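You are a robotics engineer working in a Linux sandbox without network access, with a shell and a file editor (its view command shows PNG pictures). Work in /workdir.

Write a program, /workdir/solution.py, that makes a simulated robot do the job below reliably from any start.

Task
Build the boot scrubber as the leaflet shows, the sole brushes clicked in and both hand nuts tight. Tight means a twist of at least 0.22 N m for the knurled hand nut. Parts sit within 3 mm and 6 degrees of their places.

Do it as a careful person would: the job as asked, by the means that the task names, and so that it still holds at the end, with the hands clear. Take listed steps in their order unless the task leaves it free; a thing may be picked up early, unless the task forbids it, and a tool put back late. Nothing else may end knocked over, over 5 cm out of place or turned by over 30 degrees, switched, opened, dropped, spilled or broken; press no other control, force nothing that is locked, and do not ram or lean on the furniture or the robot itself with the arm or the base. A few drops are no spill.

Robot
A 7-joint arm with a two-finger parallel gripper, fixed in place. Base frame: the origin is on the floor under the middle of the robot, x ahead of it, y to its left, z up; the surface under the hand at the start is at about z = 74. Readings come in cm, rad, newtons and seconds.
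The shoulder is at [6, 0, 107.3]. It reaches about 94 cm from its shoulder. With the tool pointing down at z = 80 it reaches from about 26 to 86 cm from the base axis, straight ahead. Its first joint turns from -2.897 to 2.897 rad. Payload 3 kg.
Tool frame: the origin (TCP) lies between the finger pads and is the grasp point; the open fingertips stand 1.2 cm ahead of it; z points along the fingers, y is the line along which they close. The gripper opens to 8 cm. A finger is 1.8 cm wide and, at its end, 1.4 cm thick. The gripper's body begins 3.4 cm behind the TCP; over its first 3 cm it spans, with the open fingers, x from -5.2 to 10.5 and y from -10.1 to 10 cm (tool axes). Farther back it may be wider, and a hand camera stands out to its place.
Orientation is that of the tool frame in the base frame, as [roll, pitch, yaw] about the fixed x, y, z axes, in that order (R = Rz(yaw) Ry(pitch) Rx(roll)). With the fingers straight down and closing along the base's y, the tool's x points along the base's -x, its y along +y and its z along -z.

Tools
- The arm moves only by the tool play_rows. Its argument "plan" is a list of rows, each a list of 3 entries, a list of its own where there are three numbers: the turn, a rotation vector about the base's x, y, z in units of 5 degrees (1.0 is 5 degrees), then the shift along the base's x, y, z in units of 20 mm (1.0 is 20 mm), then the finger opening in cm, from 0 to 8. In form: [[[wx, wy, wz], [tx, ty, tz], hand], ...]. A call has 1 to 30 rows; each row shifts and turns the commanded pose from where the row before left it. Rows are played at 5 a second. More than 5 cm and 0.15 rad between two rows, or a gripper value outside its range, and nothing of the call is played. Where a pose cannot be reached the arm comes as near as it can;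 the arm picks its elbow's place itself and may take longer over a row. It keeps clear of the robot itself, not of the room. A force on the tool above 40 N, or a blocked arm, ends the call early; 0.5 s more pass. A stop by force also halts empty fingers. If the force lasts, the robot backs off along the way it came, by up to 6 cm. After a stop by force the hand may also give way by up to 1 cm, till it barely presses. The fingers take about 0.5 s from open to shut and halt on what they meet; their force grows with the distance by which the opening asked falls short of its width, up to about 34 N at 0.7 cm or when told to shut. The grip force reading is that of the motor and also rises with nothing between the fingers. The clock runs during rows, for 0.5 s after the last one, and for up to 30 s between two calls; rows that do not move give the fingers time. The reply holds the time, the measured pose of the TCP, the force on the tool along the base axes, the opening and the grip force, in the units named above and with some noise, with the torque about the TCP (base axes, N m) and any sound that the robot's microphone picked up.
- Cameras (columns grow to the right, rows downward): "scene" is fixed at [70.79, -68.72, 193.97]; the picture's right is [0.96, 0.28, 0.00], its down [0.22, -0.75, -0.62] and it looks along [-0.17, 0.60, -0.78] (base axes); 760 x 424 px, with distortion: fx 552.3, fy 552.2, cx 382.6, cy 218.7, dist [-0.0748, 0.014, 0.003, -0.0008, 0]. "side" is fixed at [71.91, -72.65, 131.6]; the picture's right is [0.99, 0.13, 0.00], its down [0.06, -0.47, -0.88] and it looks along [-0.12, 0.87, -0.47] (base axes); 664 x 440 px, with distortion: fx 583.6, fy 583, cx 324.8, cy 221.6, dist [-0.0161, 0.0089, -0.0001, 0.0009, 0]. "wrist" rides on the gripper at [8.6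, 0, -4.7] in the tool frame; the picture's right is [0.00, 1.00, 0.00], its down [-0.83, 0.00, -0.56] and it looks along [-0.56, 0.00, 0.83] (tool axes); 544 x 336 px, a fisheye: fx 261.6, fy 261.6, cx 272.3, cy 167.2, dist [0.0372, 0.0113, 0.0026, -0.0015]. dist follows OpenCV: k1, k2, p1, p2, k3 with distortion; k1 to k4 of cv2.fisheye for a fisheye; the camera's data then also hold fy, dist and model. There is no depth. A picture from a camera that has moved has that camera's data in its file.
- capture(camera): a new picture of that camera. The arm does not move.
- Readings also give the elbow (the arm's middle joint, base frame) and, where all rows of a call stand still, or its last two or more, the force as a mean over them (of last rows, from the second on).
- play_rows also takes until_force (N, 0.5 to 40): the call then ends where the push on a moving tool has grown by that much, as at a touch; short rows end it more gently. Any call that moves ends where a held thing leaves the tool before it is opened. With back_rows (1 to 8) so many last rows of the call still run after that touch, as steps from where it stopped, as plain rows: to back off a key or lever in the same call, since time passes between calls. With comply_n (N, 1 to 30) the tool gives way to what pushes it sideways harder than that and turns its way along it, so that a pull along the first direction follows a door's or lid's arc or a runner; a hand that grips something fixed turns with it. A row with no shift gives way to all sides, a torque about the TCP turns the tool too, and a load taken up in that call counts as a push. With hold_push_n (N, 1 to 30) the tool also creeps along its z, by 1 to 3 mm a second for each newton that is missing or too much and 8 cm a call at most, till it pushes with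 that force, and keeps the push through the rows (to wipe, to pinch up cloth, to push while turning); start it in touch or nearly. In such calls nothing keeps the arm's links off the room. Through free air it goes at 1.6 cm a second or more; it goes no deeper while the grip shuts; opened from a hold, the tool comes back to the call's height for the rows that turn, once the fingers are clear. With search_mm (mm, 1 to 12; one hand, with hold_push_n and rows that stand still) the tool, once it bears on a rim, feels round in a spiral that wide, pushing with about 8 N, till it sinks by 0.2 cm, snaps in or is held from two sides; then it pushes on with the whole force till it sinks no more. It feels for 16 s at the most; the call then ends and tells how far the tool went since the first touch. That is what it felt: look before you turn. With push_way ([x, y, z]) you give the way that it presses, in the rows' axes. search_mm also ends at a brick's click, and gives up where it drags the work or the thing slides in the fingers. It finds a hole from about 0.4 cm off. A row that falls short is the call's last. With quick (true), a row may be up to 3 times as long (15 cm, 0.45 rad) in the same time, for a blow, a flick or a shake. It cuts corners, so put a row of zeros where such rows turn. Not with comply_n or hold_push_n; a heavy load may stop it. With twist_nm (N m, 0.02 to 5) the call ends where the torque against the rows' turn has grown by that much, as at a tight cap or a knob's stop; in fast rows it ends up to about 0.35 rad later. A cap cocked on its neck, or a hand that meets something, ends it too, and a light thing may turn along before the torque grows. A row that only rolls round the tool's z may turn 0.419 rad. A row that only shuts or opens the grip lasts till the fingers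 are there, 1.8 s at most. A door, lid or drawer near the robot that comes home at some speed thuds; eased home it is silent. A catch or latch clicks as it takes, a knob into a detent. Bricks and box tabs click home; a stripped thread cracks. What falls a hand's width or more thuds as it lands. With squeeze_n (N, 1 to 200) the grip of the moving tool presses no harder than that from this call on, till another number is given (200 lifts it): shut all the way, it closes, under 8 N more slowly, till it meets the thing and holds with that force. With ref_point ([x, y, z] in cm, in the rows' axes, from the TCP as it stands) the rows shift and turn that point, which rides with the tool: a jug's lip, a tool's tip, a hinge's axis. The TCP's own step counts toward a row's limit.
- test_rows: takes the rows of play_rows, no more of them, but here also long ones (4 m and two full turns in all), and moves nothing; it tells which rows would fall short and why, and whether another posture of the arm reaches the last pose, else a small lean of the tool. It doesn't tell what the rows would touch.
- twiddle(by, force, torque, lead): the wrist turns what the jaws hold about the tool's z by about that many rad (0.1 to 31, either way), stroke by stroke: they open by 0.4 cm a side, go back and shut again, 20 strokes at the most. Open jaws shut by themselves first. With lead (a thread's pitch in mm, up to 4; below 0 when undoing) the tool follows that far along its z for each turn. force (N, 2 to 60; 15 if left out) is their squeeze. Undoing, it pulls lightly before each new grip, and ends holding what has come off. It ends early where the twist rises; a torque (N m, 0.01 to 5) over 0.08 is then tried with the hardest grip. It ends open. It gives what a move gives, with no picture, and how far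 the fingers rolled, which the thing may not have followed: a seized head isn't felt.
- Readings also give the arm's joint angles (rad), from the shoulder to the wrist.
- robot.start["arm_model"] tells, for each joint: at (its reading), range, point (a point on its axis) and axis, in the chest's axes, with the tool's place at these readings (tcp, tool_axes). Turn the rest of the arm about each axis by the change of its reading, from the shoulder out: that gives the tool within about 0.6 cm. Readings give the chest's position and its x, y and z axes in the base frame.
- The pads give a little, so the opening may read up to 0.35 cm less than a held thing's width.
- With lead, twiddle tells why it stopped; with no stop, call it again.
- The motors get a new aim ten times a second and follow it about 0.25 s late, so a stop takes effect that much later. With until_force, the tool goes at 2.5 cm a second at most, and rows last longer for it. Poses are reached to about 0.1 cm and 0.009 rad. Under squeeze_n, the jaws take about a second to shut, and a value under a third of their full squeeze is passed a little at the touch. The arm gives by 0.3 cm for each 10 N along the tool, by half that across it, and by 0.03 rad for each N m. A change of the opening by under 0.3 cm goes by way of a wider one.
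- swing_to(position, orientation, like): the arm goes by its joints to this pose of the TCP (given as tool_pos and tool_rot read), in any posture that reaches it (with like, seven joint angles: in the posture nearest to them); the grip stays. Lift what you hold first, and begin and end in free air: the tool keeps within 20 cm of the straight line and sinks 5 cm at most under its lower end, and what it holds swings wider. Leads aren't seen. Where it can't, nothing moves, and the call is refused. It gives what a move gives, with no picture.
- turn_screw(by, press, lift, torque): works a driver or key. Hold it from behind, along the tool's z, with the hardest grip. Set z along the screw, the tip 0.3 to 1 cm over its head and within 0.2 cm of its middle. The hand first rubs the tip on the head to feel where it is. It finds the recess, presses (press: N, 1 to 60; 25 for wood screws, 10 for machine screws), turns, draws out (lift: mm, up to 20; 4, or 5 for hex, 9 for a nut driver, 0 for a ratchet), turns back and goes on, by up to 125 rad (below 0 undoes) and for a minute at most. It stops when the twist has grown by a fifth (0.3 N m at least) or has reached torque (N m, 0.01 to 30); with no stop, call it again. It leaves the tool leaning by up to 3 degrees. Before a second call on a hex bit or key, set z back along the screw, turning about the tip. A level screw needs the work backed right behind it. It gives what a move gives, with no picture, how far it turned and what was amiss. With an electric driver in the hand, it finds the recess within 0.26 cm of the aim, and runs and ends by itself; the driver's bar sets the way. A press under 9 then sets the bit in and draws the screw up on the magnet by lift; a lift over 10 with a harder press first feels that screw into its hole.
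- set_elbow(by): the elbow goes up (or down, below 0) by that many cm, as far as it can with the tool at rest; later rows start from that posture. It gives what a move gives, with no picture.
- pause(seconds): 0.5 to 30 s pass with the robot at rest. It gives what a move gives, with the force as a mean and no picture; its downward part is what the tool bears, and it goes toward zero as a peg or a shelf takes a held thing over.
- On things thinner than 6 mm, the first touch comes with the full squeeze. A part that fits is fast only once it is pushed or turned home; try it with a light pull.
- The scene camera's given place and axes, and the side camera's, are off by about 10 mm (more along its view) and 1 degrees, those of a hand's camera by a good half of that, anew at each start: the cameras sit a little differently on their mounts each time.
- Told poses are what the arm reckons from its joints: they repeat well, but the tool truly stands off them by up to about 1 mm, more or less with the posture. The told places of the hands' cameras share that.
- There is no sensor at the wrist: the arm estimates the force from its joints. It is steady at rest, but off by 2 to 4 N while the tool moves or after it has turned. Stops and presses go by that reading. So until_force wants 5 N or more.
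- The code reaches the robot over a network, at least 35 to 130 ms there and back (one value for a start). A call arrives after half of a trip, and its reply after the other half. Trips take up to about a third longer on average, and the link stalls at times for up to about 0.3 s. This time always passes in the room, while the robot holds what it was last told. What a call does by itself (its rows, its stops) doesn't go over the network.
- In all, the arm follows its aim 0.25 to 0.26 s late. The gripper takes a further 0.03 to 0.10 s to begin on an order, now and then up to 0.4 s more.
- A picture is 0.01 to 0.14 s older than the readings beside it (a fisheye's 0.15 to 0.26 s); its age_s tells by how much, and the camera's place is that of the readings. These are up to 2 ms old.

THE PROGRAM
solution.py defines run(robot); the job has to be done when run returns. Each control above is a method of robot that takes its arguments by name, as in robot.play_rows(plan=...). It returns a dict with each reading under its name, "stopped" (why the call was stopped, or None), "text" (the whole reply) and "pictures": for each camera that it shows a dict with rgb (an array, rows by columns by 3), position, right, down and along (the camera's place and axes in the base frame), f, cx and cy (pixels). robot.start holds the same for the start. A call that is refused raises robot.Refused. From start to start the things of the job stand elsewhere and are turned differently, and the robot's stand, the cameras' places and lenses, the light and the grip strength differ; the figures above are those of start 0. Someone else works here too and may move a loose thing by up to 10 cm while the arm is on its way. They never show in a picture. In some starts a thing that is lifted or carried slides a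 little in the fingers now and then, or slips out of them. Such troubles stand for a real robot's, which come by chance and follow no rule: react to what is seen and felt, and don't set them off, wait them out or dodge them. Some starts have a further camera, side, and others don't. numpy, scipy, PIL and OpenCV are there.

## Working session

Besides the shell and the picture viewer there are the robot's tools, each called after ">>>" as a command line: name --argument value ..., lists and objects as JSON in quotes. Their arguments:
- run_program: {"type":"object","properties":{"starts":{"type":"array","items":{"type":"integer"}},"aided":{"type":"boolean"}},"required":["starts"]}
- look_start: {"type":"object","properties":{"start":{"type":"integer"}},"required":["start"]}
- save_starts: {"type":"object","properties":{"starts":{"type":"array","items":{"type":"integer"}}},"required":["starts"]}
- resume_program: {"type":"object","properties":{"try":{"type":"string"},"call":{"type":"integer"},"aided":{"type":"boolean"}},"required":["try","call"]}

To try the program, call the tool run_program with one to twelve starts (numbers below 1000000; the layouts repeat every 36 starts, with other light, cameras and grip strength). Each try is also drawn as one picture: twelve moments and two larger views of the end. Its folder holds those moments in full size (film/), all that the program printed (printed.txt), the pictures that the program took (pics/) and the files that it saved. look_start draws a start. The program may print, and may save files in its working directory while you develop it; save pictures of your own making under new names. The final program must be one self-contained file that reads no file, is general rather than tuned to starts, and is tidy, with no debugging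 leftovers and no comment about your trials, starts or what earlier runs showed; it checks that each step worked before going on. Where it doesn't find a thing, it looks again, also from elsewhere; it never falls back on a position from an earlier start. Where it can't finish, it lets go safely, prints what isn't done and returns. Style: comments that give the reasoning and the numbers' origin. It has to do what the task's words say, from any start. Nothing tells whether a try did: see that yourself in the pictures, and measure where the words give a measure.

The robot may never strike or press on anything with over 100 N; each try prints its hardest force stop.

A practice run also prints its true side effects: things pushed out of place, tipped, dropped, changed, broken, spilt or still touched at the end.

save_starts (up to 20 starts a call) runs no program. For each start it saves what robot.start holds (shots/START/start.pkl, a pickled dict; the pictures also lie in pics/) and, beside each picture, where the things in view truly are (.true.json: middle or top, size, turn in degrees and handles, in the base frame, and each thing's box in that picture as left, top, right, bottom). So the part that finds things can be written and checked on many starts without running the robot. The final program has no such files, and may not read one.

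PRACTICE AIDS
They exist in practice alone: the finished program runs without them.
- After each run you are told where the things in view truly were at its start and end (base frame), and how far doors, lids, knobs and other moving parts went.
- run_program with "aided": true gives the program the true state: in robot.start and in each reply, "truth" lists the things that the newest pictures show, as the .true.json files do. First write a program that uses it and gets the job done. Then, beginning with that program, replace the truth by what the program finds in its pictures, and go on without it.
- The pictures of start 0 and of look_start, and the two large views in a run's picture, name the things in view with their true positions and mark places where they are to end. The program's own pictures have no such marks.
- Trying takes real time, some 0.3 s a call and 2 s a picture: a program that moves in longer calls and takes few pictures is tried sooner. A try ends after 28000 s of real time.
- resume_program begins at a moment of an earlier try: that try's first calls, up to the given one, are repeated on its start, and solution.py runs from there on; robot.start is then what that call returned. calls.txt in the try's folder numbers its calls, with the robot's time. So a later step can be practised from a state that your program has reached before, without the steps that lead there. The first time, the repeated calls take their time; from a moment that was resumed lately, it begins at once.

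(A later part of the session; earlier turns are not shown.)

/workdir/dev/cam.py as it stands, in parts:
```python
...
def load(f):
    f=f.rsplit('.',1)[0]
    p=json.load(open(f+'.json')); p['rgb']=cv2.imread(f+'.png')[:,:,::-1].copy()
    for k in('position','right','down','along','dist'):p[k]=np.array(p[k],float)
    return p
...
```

View /workdir/runs/028_start23/film.png

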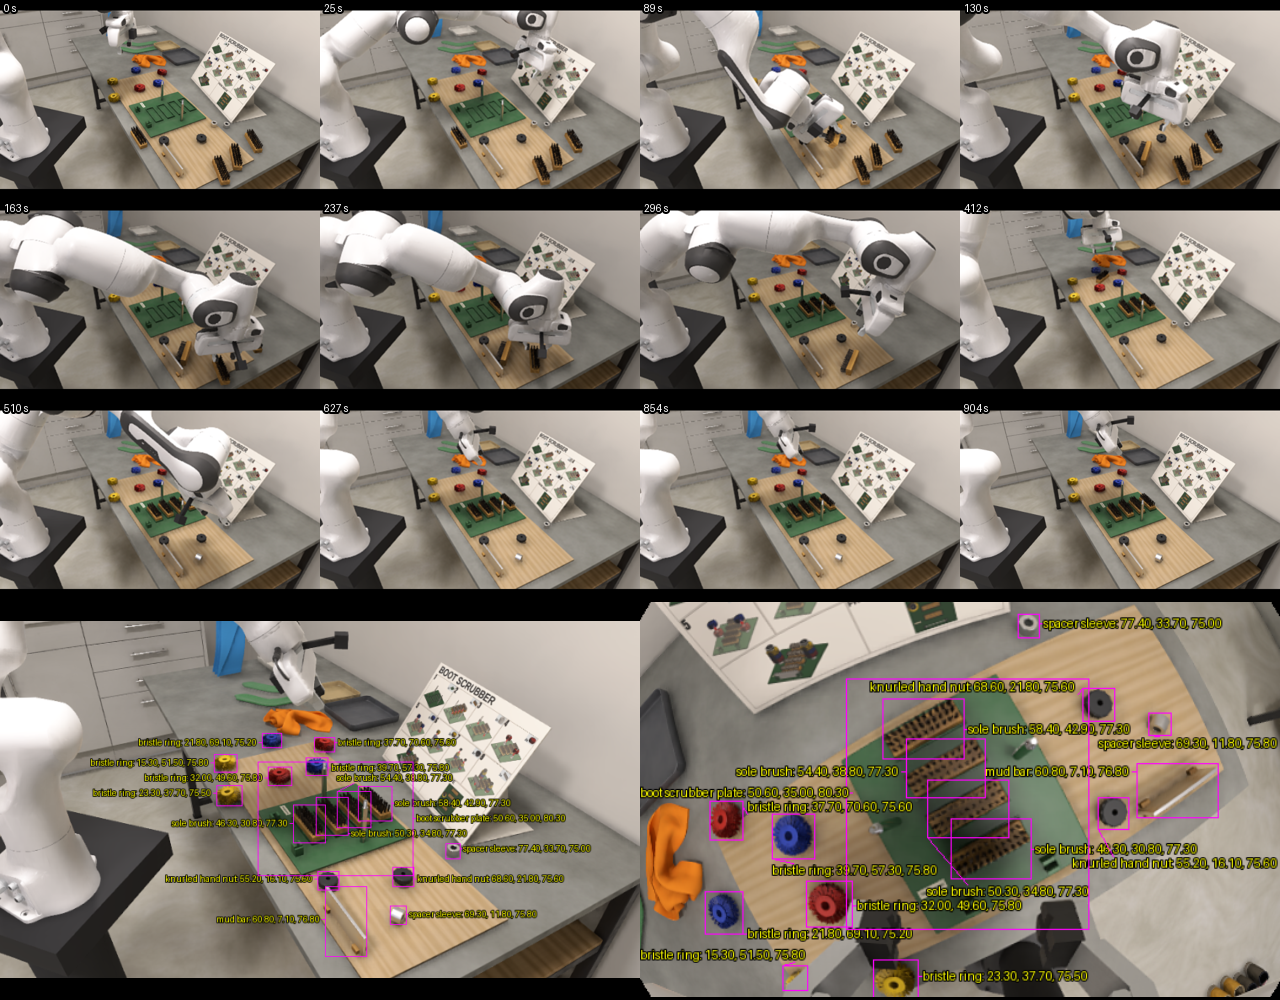

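```bash
cd /workdir && python3 - <<'E'
import pickle,numpy as np
np.set_printoptions(suppress=True,precision=1,linewidth=200)
L=pickle.load(open('runs/028_start23/log.pkl','rb'))
c=0
for i,(n,k,d) in enumerate(L):
    if n in('test_rows','capture') : continue
    if d.get('clock',0)>480:
        c+=1
        if c>48: break
        extra=[l for l in d['text'].split('\n') if ':' not in l[:18]]
        print(i,n,len(k.get('plan',[])),d['clock'],np.round(d['tool_pos'],1),np.degrees(d['joint angles']).round(),np.round(d['elbow']),' '.join(extra)[:200])
seen=0
for i,(n,k,d) in enumerate(L):
    if n=='test_rows' and i>420 and seen<3:
        print(i,d['text'][:700]); seen+=1
print(L[-1][2]['text'])
E
```

```text
266 play_rows 6 482.2 [71.6 12.4 93.8] [  28.   40.  -28.   83. -148.  -32.  119.] [ 31.   9. 127.] out of reach, approached as far as the arm can: row 1 (row 1: joint 6, 7 at its end (1 is at the shoulder); short by 2.4 cm and 0.017 rad) joints allow a turn about the tool's z of: [0.0, -5.934]
373 play_rows 5 505.5 [71.4 12.4 94.7] [  28.   39.  -29.   83. -148.  -32.  119.] [ 30.   9. 127.] out of reach, approached as far as the arm can: row 1 (row 1: joint 6, 7 at its end (1 is at the shoulder); short by 3.0 cm and 0.0 rad) joints allow a turn about the tool's z of: [0.0, -5.934]
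530 play_rows 5 539.5 [71.3 12.3 95.8] [  29.   38.  -29.   84. -148.  -33.  119.] [ 30.   8. 128.] out of reach, approached as far as the arm can: row 1 (row 1: joint 6, 7 at its end (1 is at the shoulder); short by 2.6 cm and 0.017 rad) joints allow a turn about the tool's z of: [0.0, -5.934]
556 play_rows 24 550.8 [47.8 34.  98. ] [  98.   29.  -67.  112. -151.  -30.    3.] [ 11.  19. 133.] joints allow a turn about the tool's z of: [2.269, -3.84]
571 play_rows 4 555.3 [ 47.7  34.  101.8] [  98.   24.  -64.  109. -164.  -33.   15.] [ 11.  17. 135.] out of reach, approached as far as the arm can: row 2 (row 2: joint 5, 6 at its end (1 is at the shoulder); short by 3.7 cm and 0.0 rad) joints allow a turn about the tool's z of: [1.92, -3.84]
737 play_rows 3 592.6 [ 47.6  34.  101.9] [  99.   23.  -65.  109. -164.  -32.   15.] [ 11.  17. 135.] out of reach, approached as far as the arm can: row 1 (row 1: joint 5, 6 at its end (1 is at the shoulder); short by 3.7 cm and 0.0 rad) joints allow a turn about the tool's z of: [1.92, -3.84]
901 play_rows 3 630.9 [ 47.6  34.  102. ] [  99.   23.  -65.  109. -164.  -33.   15.] [ 11.  17. 135.] out of reach, approached as far as the arm can: row 1 (row 1: joint 5, 6 at its end (1 is at the shoulder); short by 3.7 cm and 0.0 rad) joints allow a turn about the tool's z of: [1.92, -3.84]
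975 play_rows 3 649.8 [ 47.6  34.  102.1] [  99.   23.  -65.  109. -164.  -33.   15.] [ 11.  17. 135.] out of reach, approached as far as the arm can: row 1 (row 1: joint 5, 6 at its end (1 is at the shoulder); short by 3.7 cm and 0.0 rad) joints allow a turn about the tool's z of: [1.92, -3.84]
1089 play_rows 3 677.4 [ 47.7  34.  102.2] [  99.   23.  -65.  109. -164.  -33.   15.] [ 11.  17. 135.] out of reach, approached as far as the arm can: row 1 (row 1: joint 5, 6 at its end (1 is at the shoulder); short by 3.6 cm and 0.0 rad) joints allow a turn about the tool's z of: [1.92, -3.84]
1259 play_rows 3 719.1 [ 47.7  34.  102.3] [  99.   23.  -65.  109. -164.  -33.   14.] [ 11.  16. 135.] out of reach, approached as far as the arm can: row 1 (row 1: joint 5, 6 at its end (1 is at the shoulder); short by 3.6 cm and 0.0 rad) joints allow a turn about the tool's z of: [1.92, -3.84]
1425 play_rows 3 764.2 [ 47.7  34.  102.4] [  99.   23.  -65.  109. -165.  -33.   14.] [ 11.  16. 135.] out of reach, approached as far as the arm can: row 1 (row 1: joint 5, 6 at its end (1 is at the shoulder); short by 3.5 cm and 0.0 rad) joints allow a turn about the tool's z of: [1.92, -3.84]
1551 play_rows 3 800.8 [ 47.6  33.9 102.6] [ 100.   23.  -66.  109. -165.  -32.   15.] [ 11.  16. 135.] out of reach, approached as far as the arm can: row 1 (row 1: joint 5, 6 at its end (1 is at the shoulder); short by 3.5 cm and 0.0 rad) joints allow a turn about the tool's z of: [1.92, -3.84]
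1625 play_rows 3 826.0 [ 47.6  33.9 102.7] [ 100.   23.  -66.  109. -165.  -33.   15.] [ 11.  16. 135.] out of reach, approached as far as the arm can: row 1 (row 1: joint 5, 6 at its end (1 is at the shoulder); short by 3.5 cm and 0.0 rad) joints allow a turn about the tool's z of: [1.92, -3.84]
1748 play_rows 2 864.5 [ 47.6  33.9 102.7] [ 100.   23.  -66.  109. -165.  -33.   15.] [ 11.  16. 135.] joints allow a turn about the tool's z of: [1.92, -3.84]
1749 play_rows 1 865.4 [ 47.6  33.9 102.7] [ 100.   23.  -66.  109. -165.  -33.   15.] [ 11.  16. 135.] joints allow a turn about the tool's z of: [1.92, -3.84]
1750 play_rows 3 866.2 [ 47.6  33.9 102.8] [ 100.   23.  -67.  109. -165.  -33.   15.] [ 11.  16. 135.] out of reach, approached as far as the arm can: row 1 (row 1: joint 5, 6 at its end (1 is at the shoulder); short by 1.4 cm and 0.0 rad) joints allow a turn about the tool's z of: [1.92, -3.84]
1751 play_rows 1 867.1 [ 47.6  33.9 102.8] [ 100.   23.  -67.  109. -165.  -33.   15.] [ 11.  16. 135.] joints allow a turn about the tool's z of: [1.92, -3.84]
1752 play_rows 3 868.0 [ 47.7  33.9 103. ] [ 100.   22.  -67.  109. -165.  -33.   15.] [ 11.  16. 135.] out of reach, approached as far as the arm can: row 1 (row 1: joint 5, 6 at its end (1 is at the shoulder); short by 1.4 cm and 0.0 rad) joints allow a turn about the tool's z of: [1.92, -3.84]
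1753 play_rows 1 868.8 [ 47.7  33.9 103. ] [ 100.   22.  -67.  109. -165.  -33.   15.] [ 11.  16. 135.] joints allow a turn about the tool's z of: [1.92, -3.84]
1754 play_rows 3 869.7 [ 47.6  33.9 103.1] [ 101.   22.  -67.  109. -165.  -33.   15.] [ 11.  16. 135.] out of reach, approached as far as the arm can: row 1 (row 1: joint 5, 6 at its end (1 is at the shoulder); short by 1.4 cm and 0.0 rad) joints allow a turn about the tool's z of: [1.92, -3.84]
1755 play_rows 1 870.6 [ 47.6  33.8 103.2] [ 101.   22.  -67.  109. -165.  -33.   14.] [ 11.  16. 135.] joints allow a turn about the tool's z of: [1.92, -3.84]
1756 play_rows 4 871.4 [ 47.6  33.8 103.3] [ 101.   22.  -67.  109. -165.  -33.   15.] [ 11.  16. 135.] out of reach, approached as far as the arm can: row 1 (row 1: joint 5, 6 at its end (1 is at the shoulder); short by 0.9 cm and 0.0 rad) joints allow a turn about the tool's z of: [1.92, -3.84]
1757 play_rows 1 872.3 [ 47.6  33.8 103.3] [ 101.   22.  -67.  109. -165.  -33.   15.] [ 11.  16. 135.] joints allow a turn about the tool's z of: [1.92, -3.84]
1758 play_rows 3 873.2 [ 47.6  33.8 103.4] [ 101.   22.  -68.  109. -165.  -33.   14.] [ 11.  16. 135.] out of reach, approached as far as the arm can: row 1 (row 1: joint 5, 6 at its end (1 is at the shoulder); short by 1.4 cm and 0.0 rad) joints allow a turn about the tool's z of: [1.92, -3.84]
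1759 play_rows 1 874.0 [ 47.6  33.8 103.4] [ 101.   22.  -68.  109. -165.  -33.   15.] [ 11.  16. 135.] joints allow a turn about the tool's z of: [1.92, -3.84]
1760 play_rows 3 874.9 [ 47.6  33.8 103.5] [ 103.   22.  -69.  109. -165.  -32.   14.] [ 10.  16. 136.] out of reach, approached as far as the arm can: row 1 (row 1: joint 5, 6 at its end (1 is at the shoulder); short by 1.4 cm and 0.0 rad) joints allow a turn about the tool's z of: [1.92, -3.84]
1761 play_rows 1 875.8 [ 47.6  33.8 103.5] [ 103.   22.  -69.  109. -165.  -32.   14.] [ 10.  16. 136.] joints allow a turn about the tool's z of: [1.92, -3.84]
1762 play_rows 4 876.7 [ 47.6  33.8 103.6] [ 103.   22.  -69.  109. -165.  -33.   14.] [ 10.  16. 135.] out of reach, approached as far as the arm can: row 1 (row 1: joint 5, 6 at its end (1 is at the shoulder); short by 0.9 cm and 0.0 rad) joints allow a turn about the tool's z of: [1.92, -3.84]
1763 play_rows 1 877.5 [ 47.6  33.8 103.6] [ 103.   22.  -69.  109. -165.  -33.   14.] [ 10.  16. 135.] joints allow a turn about the tool's z of: [1.92, -3.84]
1764 play_rows 4 878.4 [ 47.6  33.8 103.7] [ 103.   22.  -69.  109. -165.  -33.   14.] [ 10.  16. 136.] out of reach, approached as far as the arm can: row 1 (row 1: joint 5, 6 at its end (1 is at the shoulder); short by 0.9 cm and 0.0 rad) joints allow a turn about the tool's z of: [1.92, -3.84]
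1765 play_rows 1 879.3 [ 47.6  33.8 103.7] [ 103.   22.  -69.  109. -165.  -33.   14.] [ 10.  16. 136.] joints allow a turn about the tool's z of: [1.92, -3.84]
1766 play_rows 4 880.1 [ 47.6  33.8 103.8] [ 103.   22.  -69.  109. -165.  -33.   14.] [ 10.  16. 136.] out of reach, approached as far as the arm can: row 1 (row 1: joint 5, 6 at its end (1 is at the shoulder); short by 0.9 cm and 0.0 rad) joints allow a turn about the tool's z of: [1.92, -3.84]
1767 play_rows 1 881.0 [ 47.6  33.8 103.8] [ 103.   22.  -69.  109. -165.  -33.   14.] [ 10.  16. 136.] joints allow a turn about the tool's z of: [1.92, -3.84]
1768 play_rows 3 881.9 [ 47.6  33.8 104. ] [ 103.   22.  -70.  109. -165.  -33.   14.] [ 10.  16. 136.] out of reach, approached as far as the arm can: row 1 (row 1: joint 5, 6 at its end (1 is at the shoulder); short by 1.4 cm and 0.0 rad) joints allow a turn about the tool's z of: [1.92, -3.84]
1769 play_rows 1 882.7 [ 47.6  33.8 104. ] [ 103.   22.  -70.  109. -165.  -33.   14.] [ 10.  16. 136.] joints allow a turn about the tool's z of: [1.92, -3.84]
1770 play_rows 4 883.6 [ 47.6  33.7 104.1] [ 104.   21.  -70.  110. -165.  -32.   14.] [ 10.  15. 136.] out of reach, approached as far as the arm can: row 1 (row 1: joint 5, 6 at its end (1 is at the shoulder); short by 0.9 cm and 0.0 rad) joints allow a turn about the tool's z of: [1.92, -3.84]
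1771 play_rows 1 884.5 [ 47.6  33.7 104.1] [ 104.   21.  -70.  110. -165.  -32.   14.] [ 10.  15. 136.] joints allow a turn about the tool's z of: [1.92, -3.84]
1772 play_rows 4 885.4 [ 47.6  33.7 104.2] [ 104.   21.  -70.  110. -165.  -32.   14.] [ 10.  16. 136.] out of reach, approached as far as the arm can: row 1 (row 1: joint 5, 6 at its end (1 is at the shoulder); short by 0.9 cm and 0.0 rad) joints allow a turn about the tool's z of: [1.92, -3.84]
1773 play_rows 1 886.2 [ 47.6  33.7 104.2] [ 104.   21.  -70.  110. -165.  -32.   14.] [ 10.  16. 136.] joints allow a turn about the tool's z of: [1.92, -3.84]
1774 play_rows 3 887.1 [ 47.6  33.7 104.4] [ 104.   21.  -71.  110. -165.  -33.   14.] [ 10.  15. 136.] out of reach, approached as far as the arm can: row 1 (row 1: joint 5, 6 at its end (1 is at the shoulder); short by 1.4 cm and 0.0 rad) joints allow a turn about the tool's z of: [1.92, -3.84]
1775 play_rows 1 888.0 [ 47.6  33.7 104.4] [ 104.   21.  -71.  110. -165.  -33.   14.] [ 10.  15. 136.] joints allow a turn about the tool's z of: [1.92, -3.84]
1776 play_rows 3 888.8 [ 47.6  33.7 104.4] [ 104.   21.  -71.  109. -165.  -33.   14.] [ 10.  15. 136.] out of reach, approached as far as the arm can: row 1 (row 1: joint 5, 6 at its end (1 is at the shoulder); short by 1.4 cm and 0.0 rad) joints allow a turn about the tool's z of: [1.92, -3.84]
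1777 play_rows 1 889.7 [ 47.6  33.7 104.4] [ 104.   21.  -71.  109. -165.  -33.   14.] [ 10.  15. 136.] joints allow a turn about the tool's z of: [1.92, -3.84]
1778 play_rows 3 890.6 [ 47.6  33.7 104.6] [ 105.   21.  -71.  109. -165.  -33.   14.] [ 10.  15. 136.] out of reach, approached as far as the arm can: row 1 (row 1: joint 5, 6 at its end (1 is at the shoulder); short by 1.4 cm and 0.0 rad) joints allow a turn about the tool's z of: [1.92, -3.84]
1779 play_rows 1 891.4 [ 47.6  33.7 104.6] [ 105.   21.  -71.  109. -165.  -33.   14.] [ 10.  15. 136.] joints allow a turn about the tool's z of: [1.92, -3.84]
1780 play_rows 3 892.3 [ 47.5  33.7 104.8] [ 106.   21.  -72.  110. -165.  -32.   14.] [ 10.  15. 136.] out of reach, approached as far as the arm can: row 1 (row 1: joint 5, 6 at its end (1 is at the shoulder); short by 1.4 cm and 0.0 rad) joints allow a turn about the tool's z of: [1.92, -3.84]
1781 play_rows 1 893.1 [ 47.5  33.7 104.8] [ 106.   21.  -72.  110. -165.  -32.   14.] [ 10.  15. 136.] joints allow a turn about the tool's z of: [1.92, -3.84]
1782 play_rows 4 894.0 [ 47.5  33.6 104.8] [ 106.   21.  -72.  110. -165.  -33.   14.] [ 10.  15. 136.] out of reach, approached as far as the arm can: row 1 (row 1: joint 5, 6 at its end (1 is at the shoulder); short by 0.9 cm and 0.0 rad) joints allow a turn about the tool's z of: [1.92, -3.84]
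421 would fall short: row 1, 2, 3, 4, 5, 6, 7, 8, 9, 10, 11, 12, 16, 17, 18, 19, 20, 21, 22 (row 1: joint 6, 7 at its end (1 is at the shoulder); short by 2.3 cm and 0.017 rad; another posture of the arm reaches the last pose)
422 would fall short: row 1, 2, 3, 4, 5, 6, 7, 8 (row 1: joint 6, 7 at its end (1 is at the shoulder); short by 0.4 cm and 0.122 rad; another posture of the arm reaches the last pose)
423 would fall short: row 1, 2, 3, 4, 5, 6, 7, 8 (row 1: joint 6, 7 at its end (1 is at the shoulder); short by 0.4 cm and 0.122 rad; another posture of the arm reaches the last pose)
clock: 904.4
tool_pos: [47.5, 33.48, 105.47]
tool_rot: [-3.101, -0.585, 0.26]
contact_force: [-2.1, 5.5, -2.5]
mean force: [-2.19, 5.43, -2.19]
wrist_torque: [-0.4, 0.29, -0.71]
opening: 4.77
grasp_force: 0.1
joint angles: [1.88, 0.353, -1.3, 1.923, -2.876, -0.567, 0.239]
elbow: [9.6, 14.81, 136.19]
joints allow a turn about the tool's z of: [1.92, -3.84]
chest position: [0.01, -0.0, 107.32]
chest axes: [[1.0, 0.0, 0.0], [0.0, 1.0, 0.0], [0.0, 0.0, 1.0]]
```

```bash
cd /workdir/dev && for r in 028_start1 028_start9 028_start59; do echo == $r; python3 notes.py $r grip,down,close,stock | grep -E "ud bar|mud" | cut -c1-150; done
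```

```text
== 028_start1
33 stock mud bar 0.87[54. 0.]t0 0.19[58. 48.]t0 0.13[19. 81.]t0 0.08[17. 86.]t0
656 close ud bar 0.76 [ 0.07 -0.01 -0. ][-0.4 -0.1 -0.2]
656 grip ud bar 0.0 tilt 0 lean 0 [53.6 -0.1 78.1]
675 stock mud bar 0.95[64. 13.]t90 0.86[64. 13.]t93 0.85[64. 13.]t92 0.40[49. 17.]t90
678 close ud bar 0.97 [ 0.09 -0.11 0.02][-0.1 -0.1 0.6]
678 grip ud bar 16.6 tilt 90 lean 20 [65.9 11.7 76.1]
685 down ud bar tilt 90 lean 70 [67.9 9.5 81. ]
698 stock mud bar 0.95[68. 3.]t91 0.87[68. 3.]t93 0.87[68. 3.]t93 0.44[51. 22.]t90
701 close ud bar 0.90 [ 0.14 -0.05 -0.03][-0.2 0.1 0.1]
701 grip ud bar 16.5 tilt 91 lean 20 [69.6 4.3 76.2]
744 stock mud bar 0.93[68. 21.]t90 0.87[68. 21.]t90 0.87[68. 21.]t90 0.41[49. 17.]t90
747 close ud bar 0.94 [-0.18 -0.08 0.05][ 0.2 -0.3 -0.3]
747 grip ud bar 16.5 tilt 89 lean 20 [66.3 19.4 76.1]
755 down ud bar tilt 90 lean 70 [64.6 14.4 81.1]
772 stock mud bar 0.93[71. 21.]t90 0.85[71. 21.]t90 0.40[49. 17.]t90 0.32[71. 30.]t0
775 close ud bar 0.98 [ 0.15 -0.11 -0.02][-0.1 -0. 0.5]
775 grip ud bar 16.6 tilt 90 lean 20 [71.9 18.9 76.1]
790 stock mud bar 0.93[71. 21.]t90 0.85[71. 21.]t91 0.35[71. 32.]t0 0.33[59. 15.]t90
793 close ud bar 0.96 [ 0.15 -0.12 0. ][-0.1 -0.1 0.6]
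793 grip ud bar 16.6 tilt 90 lean 20 [71.9 18.9 76.1]
810 stock mud bar 0.98[66. 19.]t90 0.90[66. 19.]t94 0.35[70. 31.]t0 0.34[50. 18.]t90
813 close ud bar 0.96 [ 0.07 -0.09 0.03][-0.2 -0. 0.6]
813 grip ud bar 16.6 tilt 90 lean 20 [67.7 19.4 76.1]
830 stock mud bar 0.95[65. 18.]t91 0.88[65. 18.]t92 0.88[65. 18.]t92 0.43[48. 29.]t86
833 close ud bar 0.97 [ 0.1 -0.06 -0.01][-0.1 0.1 0.5]
833 grip ud bar 16.6 tilt 91 lean 20 [67.3 18.3 76.2]
845 down ud bar tilt 90 lean 70 [66.9 14. 81. ]
858 stock mud bar 0.93[60. 19.]t90 0.88[60. 19.]t93 0.88[60. 19.]t93 0.31[71. 30.]t0
861 close ud bar 0.86 [ 0.29 0.08 -0.04][0. 0.5 1.7]
863 grip ud bar 18.9 tilt 91 lean 4 [61.3 20.4 76. ]
== 028_start9
33 stock mud bar 0.85[64. -3.]t0 0.36[65. 74.]t0 0.34[72. 37.]t0 0.27[59. 69.]t0
758 close ud bar 0.85 [-0.05 -0.05 -0.04][-0.1 0. -0.3]
758 grip ud bar 0.0 tilt 0 lean 0 [64.4 -3.3 78.2]
776 stock mud bar 0.95[27. 35.]t90 0.88[27. 35.]t94 0.88[27. 35.]t94 0.58[41. 23.]t90
779 close ud bar 0.95 [ 0.18 -0.08 -0.08][-0.1 -0.1 0.6]
779 grip ud bar 16.5 tilt 91 lean 20 [28.9 35.7 76.2]
786 down ud bar tilt 90 lean 70 [29.6 37.3 81. ]
799 stock mud bar 0.93[26. 42.]t90 0.86[26. 42.]t92 0.53[41. 23.]t90 0.34[31. 19.]t90
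802 close ud bar 0.92 [ 0.08 -0.13 -0.07][-0.1 0. 0.6]
802 grip ud bar 16.5 tilt 90 lean 20 [27.7 42.8 76.1]
809 down ud bar tilt 90 lean 70 [28.6 44.5 81.1]
822 stock mud bar 0.94[26. 50.]t90 0.86[26. 50.]t91 0.31[22. 56.]t90 0.26[28. 49.]t0
825 close ud bar 0.90 [ 0.09 -0.06 -0.04][-0. -0.1 0.7]
825 grip ud bar 16.6 tilt 90 lean 20 [28.7 50.4 76.2]
832 down ud bar tilt 90 lean 70 [31. 50. 81.1]
845 stock mud bar 0.87[27. 55.]t89 0.87[27. 55.]t89 0.87[27. 55.]t89 0.40[30. 64.]t90
848 close ud bar 0.99 [ 0.14 -0.07 -0.06][-0.2 -0.1 0.4]
848 grip ud bar 16.5 tilt 89 lean 16 [29. 55.6 76.1]
855 down ud bar tilt 90 lean 70 [33.4 52.6 81.2]
868 stock mud bar 0.89[32. 59.]t90 0.88[32. 59.]t88 0.88[32. 59.]t88 0.87[32. 59.]t88
871 close ud bar 0.86 [-0.04 -0.01 0.11][-0. -0.8 0.5]
871 grip ud bar 17.7 tilt 88 lean 53 [28.5 58.8 75.7]
878 down ud bar tilt 90 lean 40 [36.1 51.6 83. ]
891 stock mud bar 0.96[36. 46.]t90 0.87[36. 46.]t91 0.87[36. 46.]t91 0.43[37. 42.]t91
894 close ud bar 0.89 [ 0.13 -0.04 -0.06][-0.1 -0. 0.4]
894 grip ud bar 16.5 tilt 90 lean 20 [38. 46.4 76.2]
901 down ud bar tilt 90 lean 70 [36.6 50.1 81. ]
914 stock mud bar 0.95[38. 41.]t90 0.86[38. 41.]t92 0.86[38. 41.]t92 0.48[39. 37.]t93
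917 close ud bar 1.00 [-0.01 -0.07 -0.06][ 0. -0. -0.4]
917 grip ud bar 17.3 tilt 90 lean 50 [39.1 44. 76.2]
924 down ud bar tilt 90 lean 40 [35.7 45.8 83.1]
937 stock mud bar 0.95[33. 40.]t90 0.87[33. 40.]t90 0.87[33. 40.]t90 0.40[32. 64.]t90
940 close ud bar 0.91 [ 0.11 -0.07 -0.04][-0. -0.1 0.3]
940 grip ud bar 16.7 tilt 90 lean 20 [35.7 40. 76.2]
947 down ud bar tilt 90 lean 70 [32. 41.5 81.1]
962 grip ud bar 1.8 tilt 90 lean 80 [30.3 41. 81. ]
969 down ud bar tilt 0 lean 10 [30. 41.6 78.3]
985 close ud bar 0.83 [ 0.05 0.01 -0.05][ 0. 0.1 -0.1]
985 grip ud bar 0.1 tilt 1 lean 1 [30.2 41.8 78.1]
== 028_start59
33 stock mud bar 0.84[61. 7.]t0 0.22[65. 79.]t0 0.20[71. 45.]t0 0.20[63. 56.]t0
558 close ud bar 0.72 [0.11 0.06 0. ][ 0.1 0. -0.4]
558 grip ud bar 0.0 tilt 2 lean 2 [60.8 7.1 78.2]
575 stock mud bar 0.95[26. 48.]t90 0.87[26. 48.]t87 0.87[26. 48.]t88 0.41[43. 37.]t90
578 close ud bar 0.99 [-0.07 -0.04 0.05][ 0.1 -0.1 -0.2]
578 grip ud bar 16.5 tilt 89 lean 20 [26.3 45.3 76.2]
585 down ud bar tilt 90 lean 70 [24.9 46.5 81.1]
599 stock mud bar 0.97[20. 49.]t90 0.89[20. 49.]t87 0.89[20. 49.]t87 0.41[40. 40.]t90
602 close ud bar 0.92 [-0.07 -0.05 0.04][ 0. -0.1 -0.7]
602 grip ud bar 16.5 tilt 89 lean 20 [19.7 47.1 76.3]
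609 down ud bar tilt 90 lean 70 [20.8 49.7 81.1]
623 stock mud bar 0.94[27. 56.]t90 0.86[27. 56.]t89 0.35[ 8. 49.]t90 0.30[18. 67.]t90
626 close ud bar 0.99 [-0.14 -0.01 0.09][ 0. -0.1 -0.2]
626 grip ud bar 16.5 tilt 89 lean 20 [28.2 54.1 76.2]
633 down ud bar tilt 90 lean 70 [26.9 52.3 81. ]
650 stock mud bar 0.92[31. 60.]t90 0.83[31. 60.]t89 0.31[31. 43.]t90 0.27[19. 65.]t90
653 close ud bar 0.96 [ 0.08 -0.08 -0. ][ 0. -0.2 0.5]
653 grip ud bar 16.5 tilt 90 lean 20 [31.3 57.6 76.2]
660 down ud bar tilt 90 lean 70 [30.6 54.7 82.6]
676 stock mud bar 0.94[28. 63.]t90 0.86[28. 63.]t91 0.34[30. 80.]t0 0.30[31. 43.]t90
679 close ud bar 0.86 [ 0.08 -0.1 -0. ][ 0. -0.1 0.5]
679 grip ud bar 16.5 tilt 90 lean 20 [30.4 63.3 76.2]
686 down ud bar tilt 90 lean 70 [25.1 58.3 81.1]
699 stock mud bar 0.96[34. 56.]t90 0.90[34. 56.]t87 0.90[34. 56.]t87 0.90[34. 56.]t87
702 close ud bar 1.00 [ 0. -0.12 0.11][0. 0.1 0.2]
702 grip ud bar 17.3 tilt 89 lean 50 [30.7 55. 76.3]
709 down ud bar tilt 90 lean 40 [31.1 54.7 83.2]
724 grip ud bar 2.7 tilt 90 lean 70 [29.1 55.5 81. ]
742 stock mud bar 0.93[34. 57.]t90 0.84[34. 57.]t90 0.35[40. 52.]t90 0.29[20. 71.]t90
745 close ud bar 0.96 [ 0.11 -0.06 -0.02][ 0. -0.2 0.6]
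745 grip ud bar 16.5 tilt 90 lean 20 [34.2 54.1 76.2]
752 down ud bar tilt 90 lean 70 [30.6 54.7 82.6]
770 grip ud bar 1.8 tilt 90 lean 80 [29. 56.3 81. ]
777 down ud bar tilt 0 lean 10 [27.8 56.2 78.3]
793 close ud bar 0.81 [ 0. -0.01 -0.03][-0. -0.1 -0.4]
793 grip ud bar 0.0 tilt 1 lean 1 [27.8 56.2 78.2]
```

```bash
cd /workdir && python3 - <<'E'
import pickle,numpy as np
np.set_printoptions(suppress=True,precision=1,linewidth=200)
L=pickle.load(open('runs/028_start1/log.pkl','rb'))
c=0
for i,(n,k,d) in enumerate(L):
    if n in('test_rows',) : continue
    if i>690:
        if n=='capture':
            T=[t for t in d.get('truth',[]) if 'mud' in t['name']]
            print(i,'cap',[(t['centre'],t['yaw'],t['tilt']) for t in T]); continue
        extra=[l for l in d['text'].split('\n') if 'out of reach' in l]
        print(i,n[:4],len(k.get('plan',[])),np.round(d['tool_pos'],1),np.degrees(d['joint angles']).round().astype(int),'o',d['opening'],np.round(d['contact_force']).astype(int),(d['stopped'] or '')[:50],' '.join(extra)[48:130])
E
```

```text
691 cap [([69.8, 4.3, 74.9], -70.0, 90)]
693 play 12 [68.4 11.  94.3] [-1 39 15 80 -8 87  5] o 8.01 [2 0 0]  
694 cap [([69.8, 4.3, 74.9], -70.0, 90)]
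696 play 12 [66.   7.4 93.9] [-11  22  22 109 -21  56 -48] o 8.01 [ 0 -1  0]  
697 cap [([69.8, 4.3, 74.9], -70.0, 90)]
699 play 11 [70.4  2.3 81.8] [ -33   48   36   97  -10   51 -108] o 6.09 [ 1 -2  0]  
700 cap [([69.8, 4.3, 74.9], -70.0, 90)]
701 play 2 [70.2  3.  79.9] [ -32   49   35   98  -11   49 -107] o 6.09 [ 0 -3  2]  
702 play 8 [69.6  4.3 76.2] [ -30   53   33   98  -12   45 -107] o 6.09 [ 1  1 -1]  
703 play 2 [69.6  4.3 76.2] [ -30   53   33   98  -12   45 -107] o 4.4 [ 2  1 -2]  
704 play 6 [69.5  4.4 81.2] [ -32   47   36  100  -10   48 -106] o 4.4 [ 0  1 -3]  
705 play 8 [69.5  4.5 90.8] [ -35   37   40  101   -6   57 -106] o 4.4 [ 0  2 -2]  
707 play 30 [67.2  8.  86.5] [-53  55  69 124  64 -17 -27] o 4.4 [2 2 0]  
708 play 19 [66.3  9.1 85.2] [-56  65  59 135  -4 -33  78] o 4.4 [ 0  3 -1]  row 11 (row 11: joint 6 at its end (1 is at the shoulder); short by 0.2 cm and 0.0
709 play 5 [66.3  9.1 90.8] [-60  57  65 138   0 -30  81] o 4.4 [ 0  4 -1]  
710 play 2 [66.3  9.1 90.9] [-60  57  65 138   0 -30  81] o 4.4 [ 0  4 -1]  
719 play 30 [57.8 16.  94. ] [-49  17  63 149  -2 -11  63] o 0.0 [2 3 0] stopped in row 13: the held thing left the tool; t 
720 play 1 [57.8 16.  94. ] [-50  17  63 149  -2 -11  63] o 0.0 [2 4 1]  
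721 play 4 [57.8 16.  97. ] [-66  15  80 149  -5  -7  66] o 0.0 [ 2  3 -2]  
723 play 13 [29.8 20.2 93.5] [-105   34  138  167  -26   47   63] o 8.01 [1 1 0]  
724 cap [([66.5, 19.4, 74.9], 149.0, 90)]
726 play 9 [ 47.9  35.5 113.2] [-77   4 119 112  -4  70   2] o 8.01 [ 1  1 -1]  
727 set_ 0 [ 47.9  35.5 113.2] [-77   4 119 112  -4  70   2] o 8.01 [ 1  1 -1]  row 1
728 swin 0 [ 47.9  35.6 113.2] [ 26  -2  14 112   0  70  -1] o 8.01 [ 1  1 -3]  
730 play 9 [40.2 24.9 93. ] [ 25  16  14 119  -7  87  -2] o 8.01 [ 1  0 -2]  
731 cap [([66.5, 19.4, 74.9], 149.0, 90)]
733 play 13 [35.7 14.3 93.6] [ 23 -25   5 166  -4  40 -64] o 8.01 [ 0  0 -3]  
734 cap [([66.5, 19.4, 74.9], 149.0, 90)]
736 play 23 [60.3 12.5 93.9] [  9  14   2 120  10  51  54] o 8.01 [ 0  3 -1]  
737 cap [([66.5, 19.4, 74.9], 149.0, 90)]
739 play 12 [63.8  9.8 94.2] [ 4 29  6 95 -3 80  2] o 8.01 [ 2  1 -1]  
740 cap [([66.5, 19.4, 74.9], 149.0, 90)]
742 play 12 [61.4  6.1 93.9] [ -3  14  11 121 -15  51 -52] o 8.01 [ 0  1 -3]  
743 cap [([66.5, 19.4, 74.9], 149.0, 90)]
745 play 16 [68.2 18.4 81.8] [ -11   49   29   89   -9   62 -131] o 6.09 [0 0 0]  
746 cap [([66.5, 19.4, 74.9], 149.0, 90)]
747 play 2 [67.6 18.7 79.8] [ -10   50   29   90  -10   59 -130] o 6.09 [1 2 0]  
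748 play 8 [66.4 19.3 76.1] [  -9   53   28   92  -11   55 -130] o 6.09 [ 0 -3  0]  
749 play 2 [66.4 19.3 76.1] [  -9   53   28   92  -11   55 -130] o 4.4 [ 0 -2 -1]  
750 play 6 [66.4 19.3 81.1] [ -11   47   30   94  -10   59 -129] o 4.4 [ 0 -2 -2]  
751 play 8 [66.4 19.2 90.8] [ -13   38   33   94   -6   67 -129] o 4.4 [-2 -2 -1]  
753 play 30 [65.5 16.7 90.2] [-13  23  33 127  55   4 -25] o 4.4 [ 0  0 -1]  
754 play 28 [64.7 14.5 83.8] [-38  41  45 127 154  38 -17] o 4.4 [-1  0 -1]  
755 play 12 [64.8 14.5 81. ] [-36  45  43 125 153  39 -18] o 4.4 [-1 -1  0] stopped in row 12: the force on the tool changed b 
756 play 2 [64.8 14.5 81. ] [-36  45  43 125 153  39 -18] o 4.82 [ 0  0 -1]  
757 play 2 [64.8 14.5 81. ] [-36  45  43 125 153  39 -18] o 6.12 [ 0  0 -1]  
758 play 5 [61.7 12.6 82.6] [-41  39  45 133 152  41 -16] o 6.12 [ 2  1 -2]  
760 play 30 [ 59.7  12.1 112.4] [ -8  -3  20 114   2  66   4] o 8.01 [ 0 -1 -3]  
761 play 1 [ 59.6  12.1 113.3] [ -7  -2  20 112   1  70   0] o 8.01 [-1 -2 -2]  
762 set_ 0 [ 59.6  12.1 113.3] [ -7  -2  20 112   1  70   0] o 8.01 [-1 -3 -3]  row 1
764 play 10 [63.3 17.9 93.8] [ -3  21  20 111   3  54  59] o 8.01 [ 1 -1 -1]  
765 cap [([72.0, 18.8, 74.9], -149.0, 90)]
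767 play 12 [67.  15.4 94.2] [ -3  39  23  81 -13  86   8] o 8.01 [ 0 -2 -4]  
768 cap [([72.0, 18.8, 74.9], -149.0, 90)]
770 play 12 [64.9 11.6 94. ] [-15  23  31 110 -25  58 -45] o 8.01 [ 0 -4 -2]  
771 cap [([72.0, 18.8, 74.9], -149.0, 90)]
773 play 12 [68.7 17.  81.8] [ -9  38  21 117 -24  10  -2] o 6.09 [-1 -2 -1]  
774 cap [([72.0, 18.8, 74.9], -149.0, 90)]
775 play 2 [70.8 18.2 79.8] [ -5  42  19 111 -24  11  -1] o 6.09 [-1 -2  0]  
776 play 8 [71.8 18.8 76.1] [ -3  48  16 105 -25  10  -1] o 6.09 [ 0  1 -2] stopped in row 8: the force on the tool passed its 
777 play 2 [71.8 18.7 76.1] [ -3  48  16 105 -25  10  -1] o 4.4 [ 0  1 -2]  
778 play 6 [71.8 18.8 81.1] [ -5  42  20 108 -23  14  -2] o 4.4 [ 0  0 -5]  
779 play 8 [71.8 18.8 90.8] [-11  31  27 111 -18  23  -5] o 0.0 [ 2  2 -1] stopped in row 8: the held thing left the tool; th 
780 play 2 [71.8 18.7 90.9] [-11  31  27 111 -18  23  -5] o 0.0 [ 1  2 -2]  
782 play 14 [67.8 23.2 93.8] [ 4 31 17 95  0 60 61] o 7.94 [ 2  0 -2]  
783 cap [([72.1, 18.9, 74.9], -149.0, 90)]
785 play 12 [71.6 21.  94.1] [  7  54  20  54 -14  98   6] o 7.94 [ 1  1 -2]  
786 cap [([72.1, 18.9, 74.9], -149.0, 90)]
788 play 12 [69.9 17.2 94. ] [ -8  34  31  94 -28  64 -45] o 7.94 [ 1  0 -2]  
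789 cap [([72.1, 18.9, 74.9], -149.0, 90)]
791 play 12 [68.9 17.1 81.7] [ -8  38  21 116 -24  11  -2] o 6.05 [0 1 0]  
792 cap [([72.1, 18.9, 74.9], -149.0, 90)]
793 play 2 [70.7 18.2 79.9] [ -5  42  18 111 -24  11  -1] o 6.05 [1 1 0]  
794 play 8 [71.9 18.9 76.1] [ -2  48  16 105 -25   9   0] o 6.05 [-2  0 -1]  
795 play 2 [71.9 18.9 76.1] [ -2  48  16 105 -25   9   0] o 4.4 [-2  0 -2]  
796 play 5 [71.9 18.9 81.1] [ -6  43  20 108 -25  13   0] o 4.4 [-1  1 -2]  
797 play 8 [71.9 18.9 90.9] [-11  32  27 111 -19  23  -4] o 4.4 [-1  1 -4]  
799 play 24 [67.9  9.5 84. ] [-33  60  35  84  31  80  49] o 0.0 [-1  2 -4] stopped in row 24: the held thing left the tool; t 
800 play 6 [67.9  9.5 90.8] [-35  53  37  87  34  83  52] o 0.0 [ 0  2 -4]  
802 play 15 [67.2 20.  94. ] [ -7  30  26 100  -4  58  64] o 8.01 [-1  0 -1]  
803 cap [([67.9, 19.4, 74.9], 104.0, 90)]
805 play 12 [70.9 17.5 94.2] [ -3  51  30  63 -20  95  10] o 8.01 [-1  1 -3]  
806 cap [([67.9, 19.4, 74.9], 104.0, 90)]
808 play 12 [69.  13.6 93.9] [-21  34  41  98 -34  65 -41] o 8.01 [-1  1 -3]  
809 cap [([67.9, 19.4, 74.9], 104.0, 90)]
811 play 10 [68.2 17.5 81.7] [-34  55  51 103 -30  44 -77] o 6.09 [-1 -2 -1]  
812 cap [([67.9, 19.4, 74.9], 104.0, 90)]
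813 play 2 [68.  18.2 79.9] [-32  57  50 102 -31  43 -78] o 6.09 [ 0  0 -1]  
814 play 8 [67.6 19.5 76.2] [-29  61  47 100 -32  40 -77] o 6.09 [-1 -1  0]  
815 play 2 [67.7 19.5 76.2] [-29  61  47 100 -32  40 -77] o 4.4 [-2  0  2]  
816 play 6 [67.6 19.5 81.2] [-32  56  51 103 -30  43 -77] o 4.4 [-2  1 -3]  
817 play 8 [67.6 19.4 90.9] [-37  48  59 103 -25  52 -77] o 4.4 [-2 -1 -3]  
819 play 30 [67.5 17.4 88.4] [-33  52  50  94  -4  63 -39] o 0.0 [0 0 0] stopped in row 13: the held thing left the tool; t 
820 play 3 [67.5 17.5 90.9] [-34  49  52  94  -3  65 -38] o 0.0 [ 0  1 -2]  
822 play 18 [62.7 21.4 93.9] [ -8  23  29 110  -3  54  63] o 8.01 [ 0  1 -1]  
823 cap [([67.5, 18.2, 74.9], 85.0, 90)]
825 play 12 [66.4 19.1 94.2] [ -6  43  33  79 -19  89  11] o 8.01 [ 0  2 -2]  
826 cap [([67.5, 18.2, 74.9], 85.0, 90)]
828 play 12 [64.7 15.2 93.9] [-23  28  44 108 -32  61 -41] o 8.01 [ 0  0 -2]  
829 cap [([67.5, 18.2, 74.9], 85.0, 90)]
831 play 9 [67.2 16.2 81.8] [-36  50  49 111 -29  32 -60] o 6.09 [-1  0  0]  
832 cap [([67.5, 18.2, 74.9], 85.0, 90)]
833 play 2 [67.2 16.9 79.9] [-33  52  47 109 -30  32 -60] o 6.09 [-1  0  0]  
834 play 8 [67.3 18.3 76.1] [-29  56  43 107 -31  28 -59] o 6.09 [ 1 -1  0]  
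835 play 2 [67.3 18.3 76.2] [-29  56  43 107 -31  29 -58] o 4.4 [2 0 0]  
836 play 6 [67.2 18.3 81.1] [-32  51  47 109 -29  32 -59] o 4.4 [ 0 -1 -4]  
837 play 8 [67.3 18.3 90.8] [-39  43  57 111 -23  41 -59] o 4.4 [ 0  0 -2]  
839 play 30 [65.3 15.6 90.3] [-50  56  70 135  27 -31  37] o 4.4 [ 1  2 -2]  
840 play 16 [65.1 15.4 90.4] [-46  49  59 138   2 -33  76] o 4.4 [ 1  3 -2]  row 3 (row 3: joint 6 at its end (1 is at the shoulder); short by 0.1 cm and 0.087
841 play 2 [65.2 15.4 90.8] [-46  48  60 138   2 -32  76] o 4.4 [ 1  2 -3]  
842 play 2 [65.2 15.4 90.8] [-46  48  60 138   2 -32  76] o 4.4 [ 1  2 -3]  
844 play 21 [67. 14. 84.] [-33  79  54  65   2  96  60] o 4.4 [ 0  1 -1]  
845 play 12 [67.  14.  81.1] [-31  81  53  63   1  96  58] o 4.4 [0 0 0] stopped in row 12: the force on the tool changed b 
846 play 2 [67.  14.  81.1] [-31  81  53  63   1  96  58] o 4.8 [ 1  2 -1]  
847 play 2 [67.  14.  81.1] [-31  81  53  63   1  96  58] o 6.09 [ 1  1 -1]  
848 play 6 [69.3 11.1 82.8] [-28  84  52  50   1 104  58] o 6.09 [ 1  2 -1]  
850 play 15 [63.4 17.9 93.9] [-34  32  55 110 -21  56  75] o 8.01 [ 2  0 -2]  
851 cap [([61.5, 20.4, 75.3], -50.0, 90)]
853 play 12 [67.  15.5 94.2] [-23  51  54  79 -34  93  20] o 8.01 [ 1 -1 -2]  
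854 cap [([61.5, 20.4, 75.3], -50.0, 90)]
856 play 12 [64.9 11.7 94. ] [-45  44  69 107 -52  72 -30] o 8.01 [ 1 -1 -2]  
857 cap [([61.5, 20.4, 75.3], -50.0, 90)]
859 play 13 [62.7 18.8 81.7] [-46  73  70 105 -54  64 -87] o 6.09 [ 0 -1 -1]  
860 cap [([61.5, 20.4, 75.3], -50.0, 90)]
862 play 7 [61.6 20.2 82. ] [-41  62  67 111 -65  60 -74] o 6.09 [ 1 -1 -1]  
863 play 2 [61.6 20.4 80. ] [-40  64  65 110 -67  59 -73] o 6.09 [ 0 -1  0]  
864 play 8 [61.3 20.4 76. ] [-37  67  61 109 -70  56 -72] o 6.09 [ 0  0 -1]  
865 play 2 [61.3 20.4 76. ] [-37  67  61 109 -69  56 -72] o 4.44 [ 0  0 -1]  
866 play 6 [61.2 20.4 81. ] [-41  63  66 111 -66  59 -73] o 4.44 [-1  0 -2]  
867 play 8 [61.2 20.4 90.9] [-46  57  76 112 -58  67 -76] o 4.44 [ 0  1 -2]  
868 play 2 [61.2 20.4 90.9] [-46  57  76 112 -58  67 -76] o 4.44 [-1  0 -2]  
869 play 2 [61.2 20.4 90.9] [-46  57  76 112 -58  67 -76] o 4.44 [ 0  0 -2]  
870 play 1 [61.2 20.4 90.9] [-46  57  76 112 -58  67 -76] o 4.44 [ 0  0 -2]  
871 play 1 [61.2 20.4 90.9] [-46  57  76 112 -58  67 -76] o 4.44 [ 0  0 -2]  
872 play 1 [61.2 20.4 90.9] [-46  57  76 112 -58  67 -76] o 4.44 [ 0  0 -2]  
873 play 1 [61.2 20.4 90.9] [-46  57  76 112 -58  67 -76] o 4.44 [ 0  0 -2]  
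874 play 1 [61.2 20.4 90.9] [-46  57  76 112 -58  67 -76] o 4.44 [-1  0 -2]  
875 play 30 [61.2 20.4 76. ] [-38  67  61 109 -70  56 -72] o 4.44 [2 0 1] stopped in row 30: the force on the tool changed b 
876 play 2 [61.2 20.4 76. ] [-38  67  61 109 -70  56 -72] o 6.14 [0 0 1]  
877 play 18 [61.2 20.4 99.9] [-50  52  85 109 -50  75 -79] o 6.14 [ 1  1 -1]  
```

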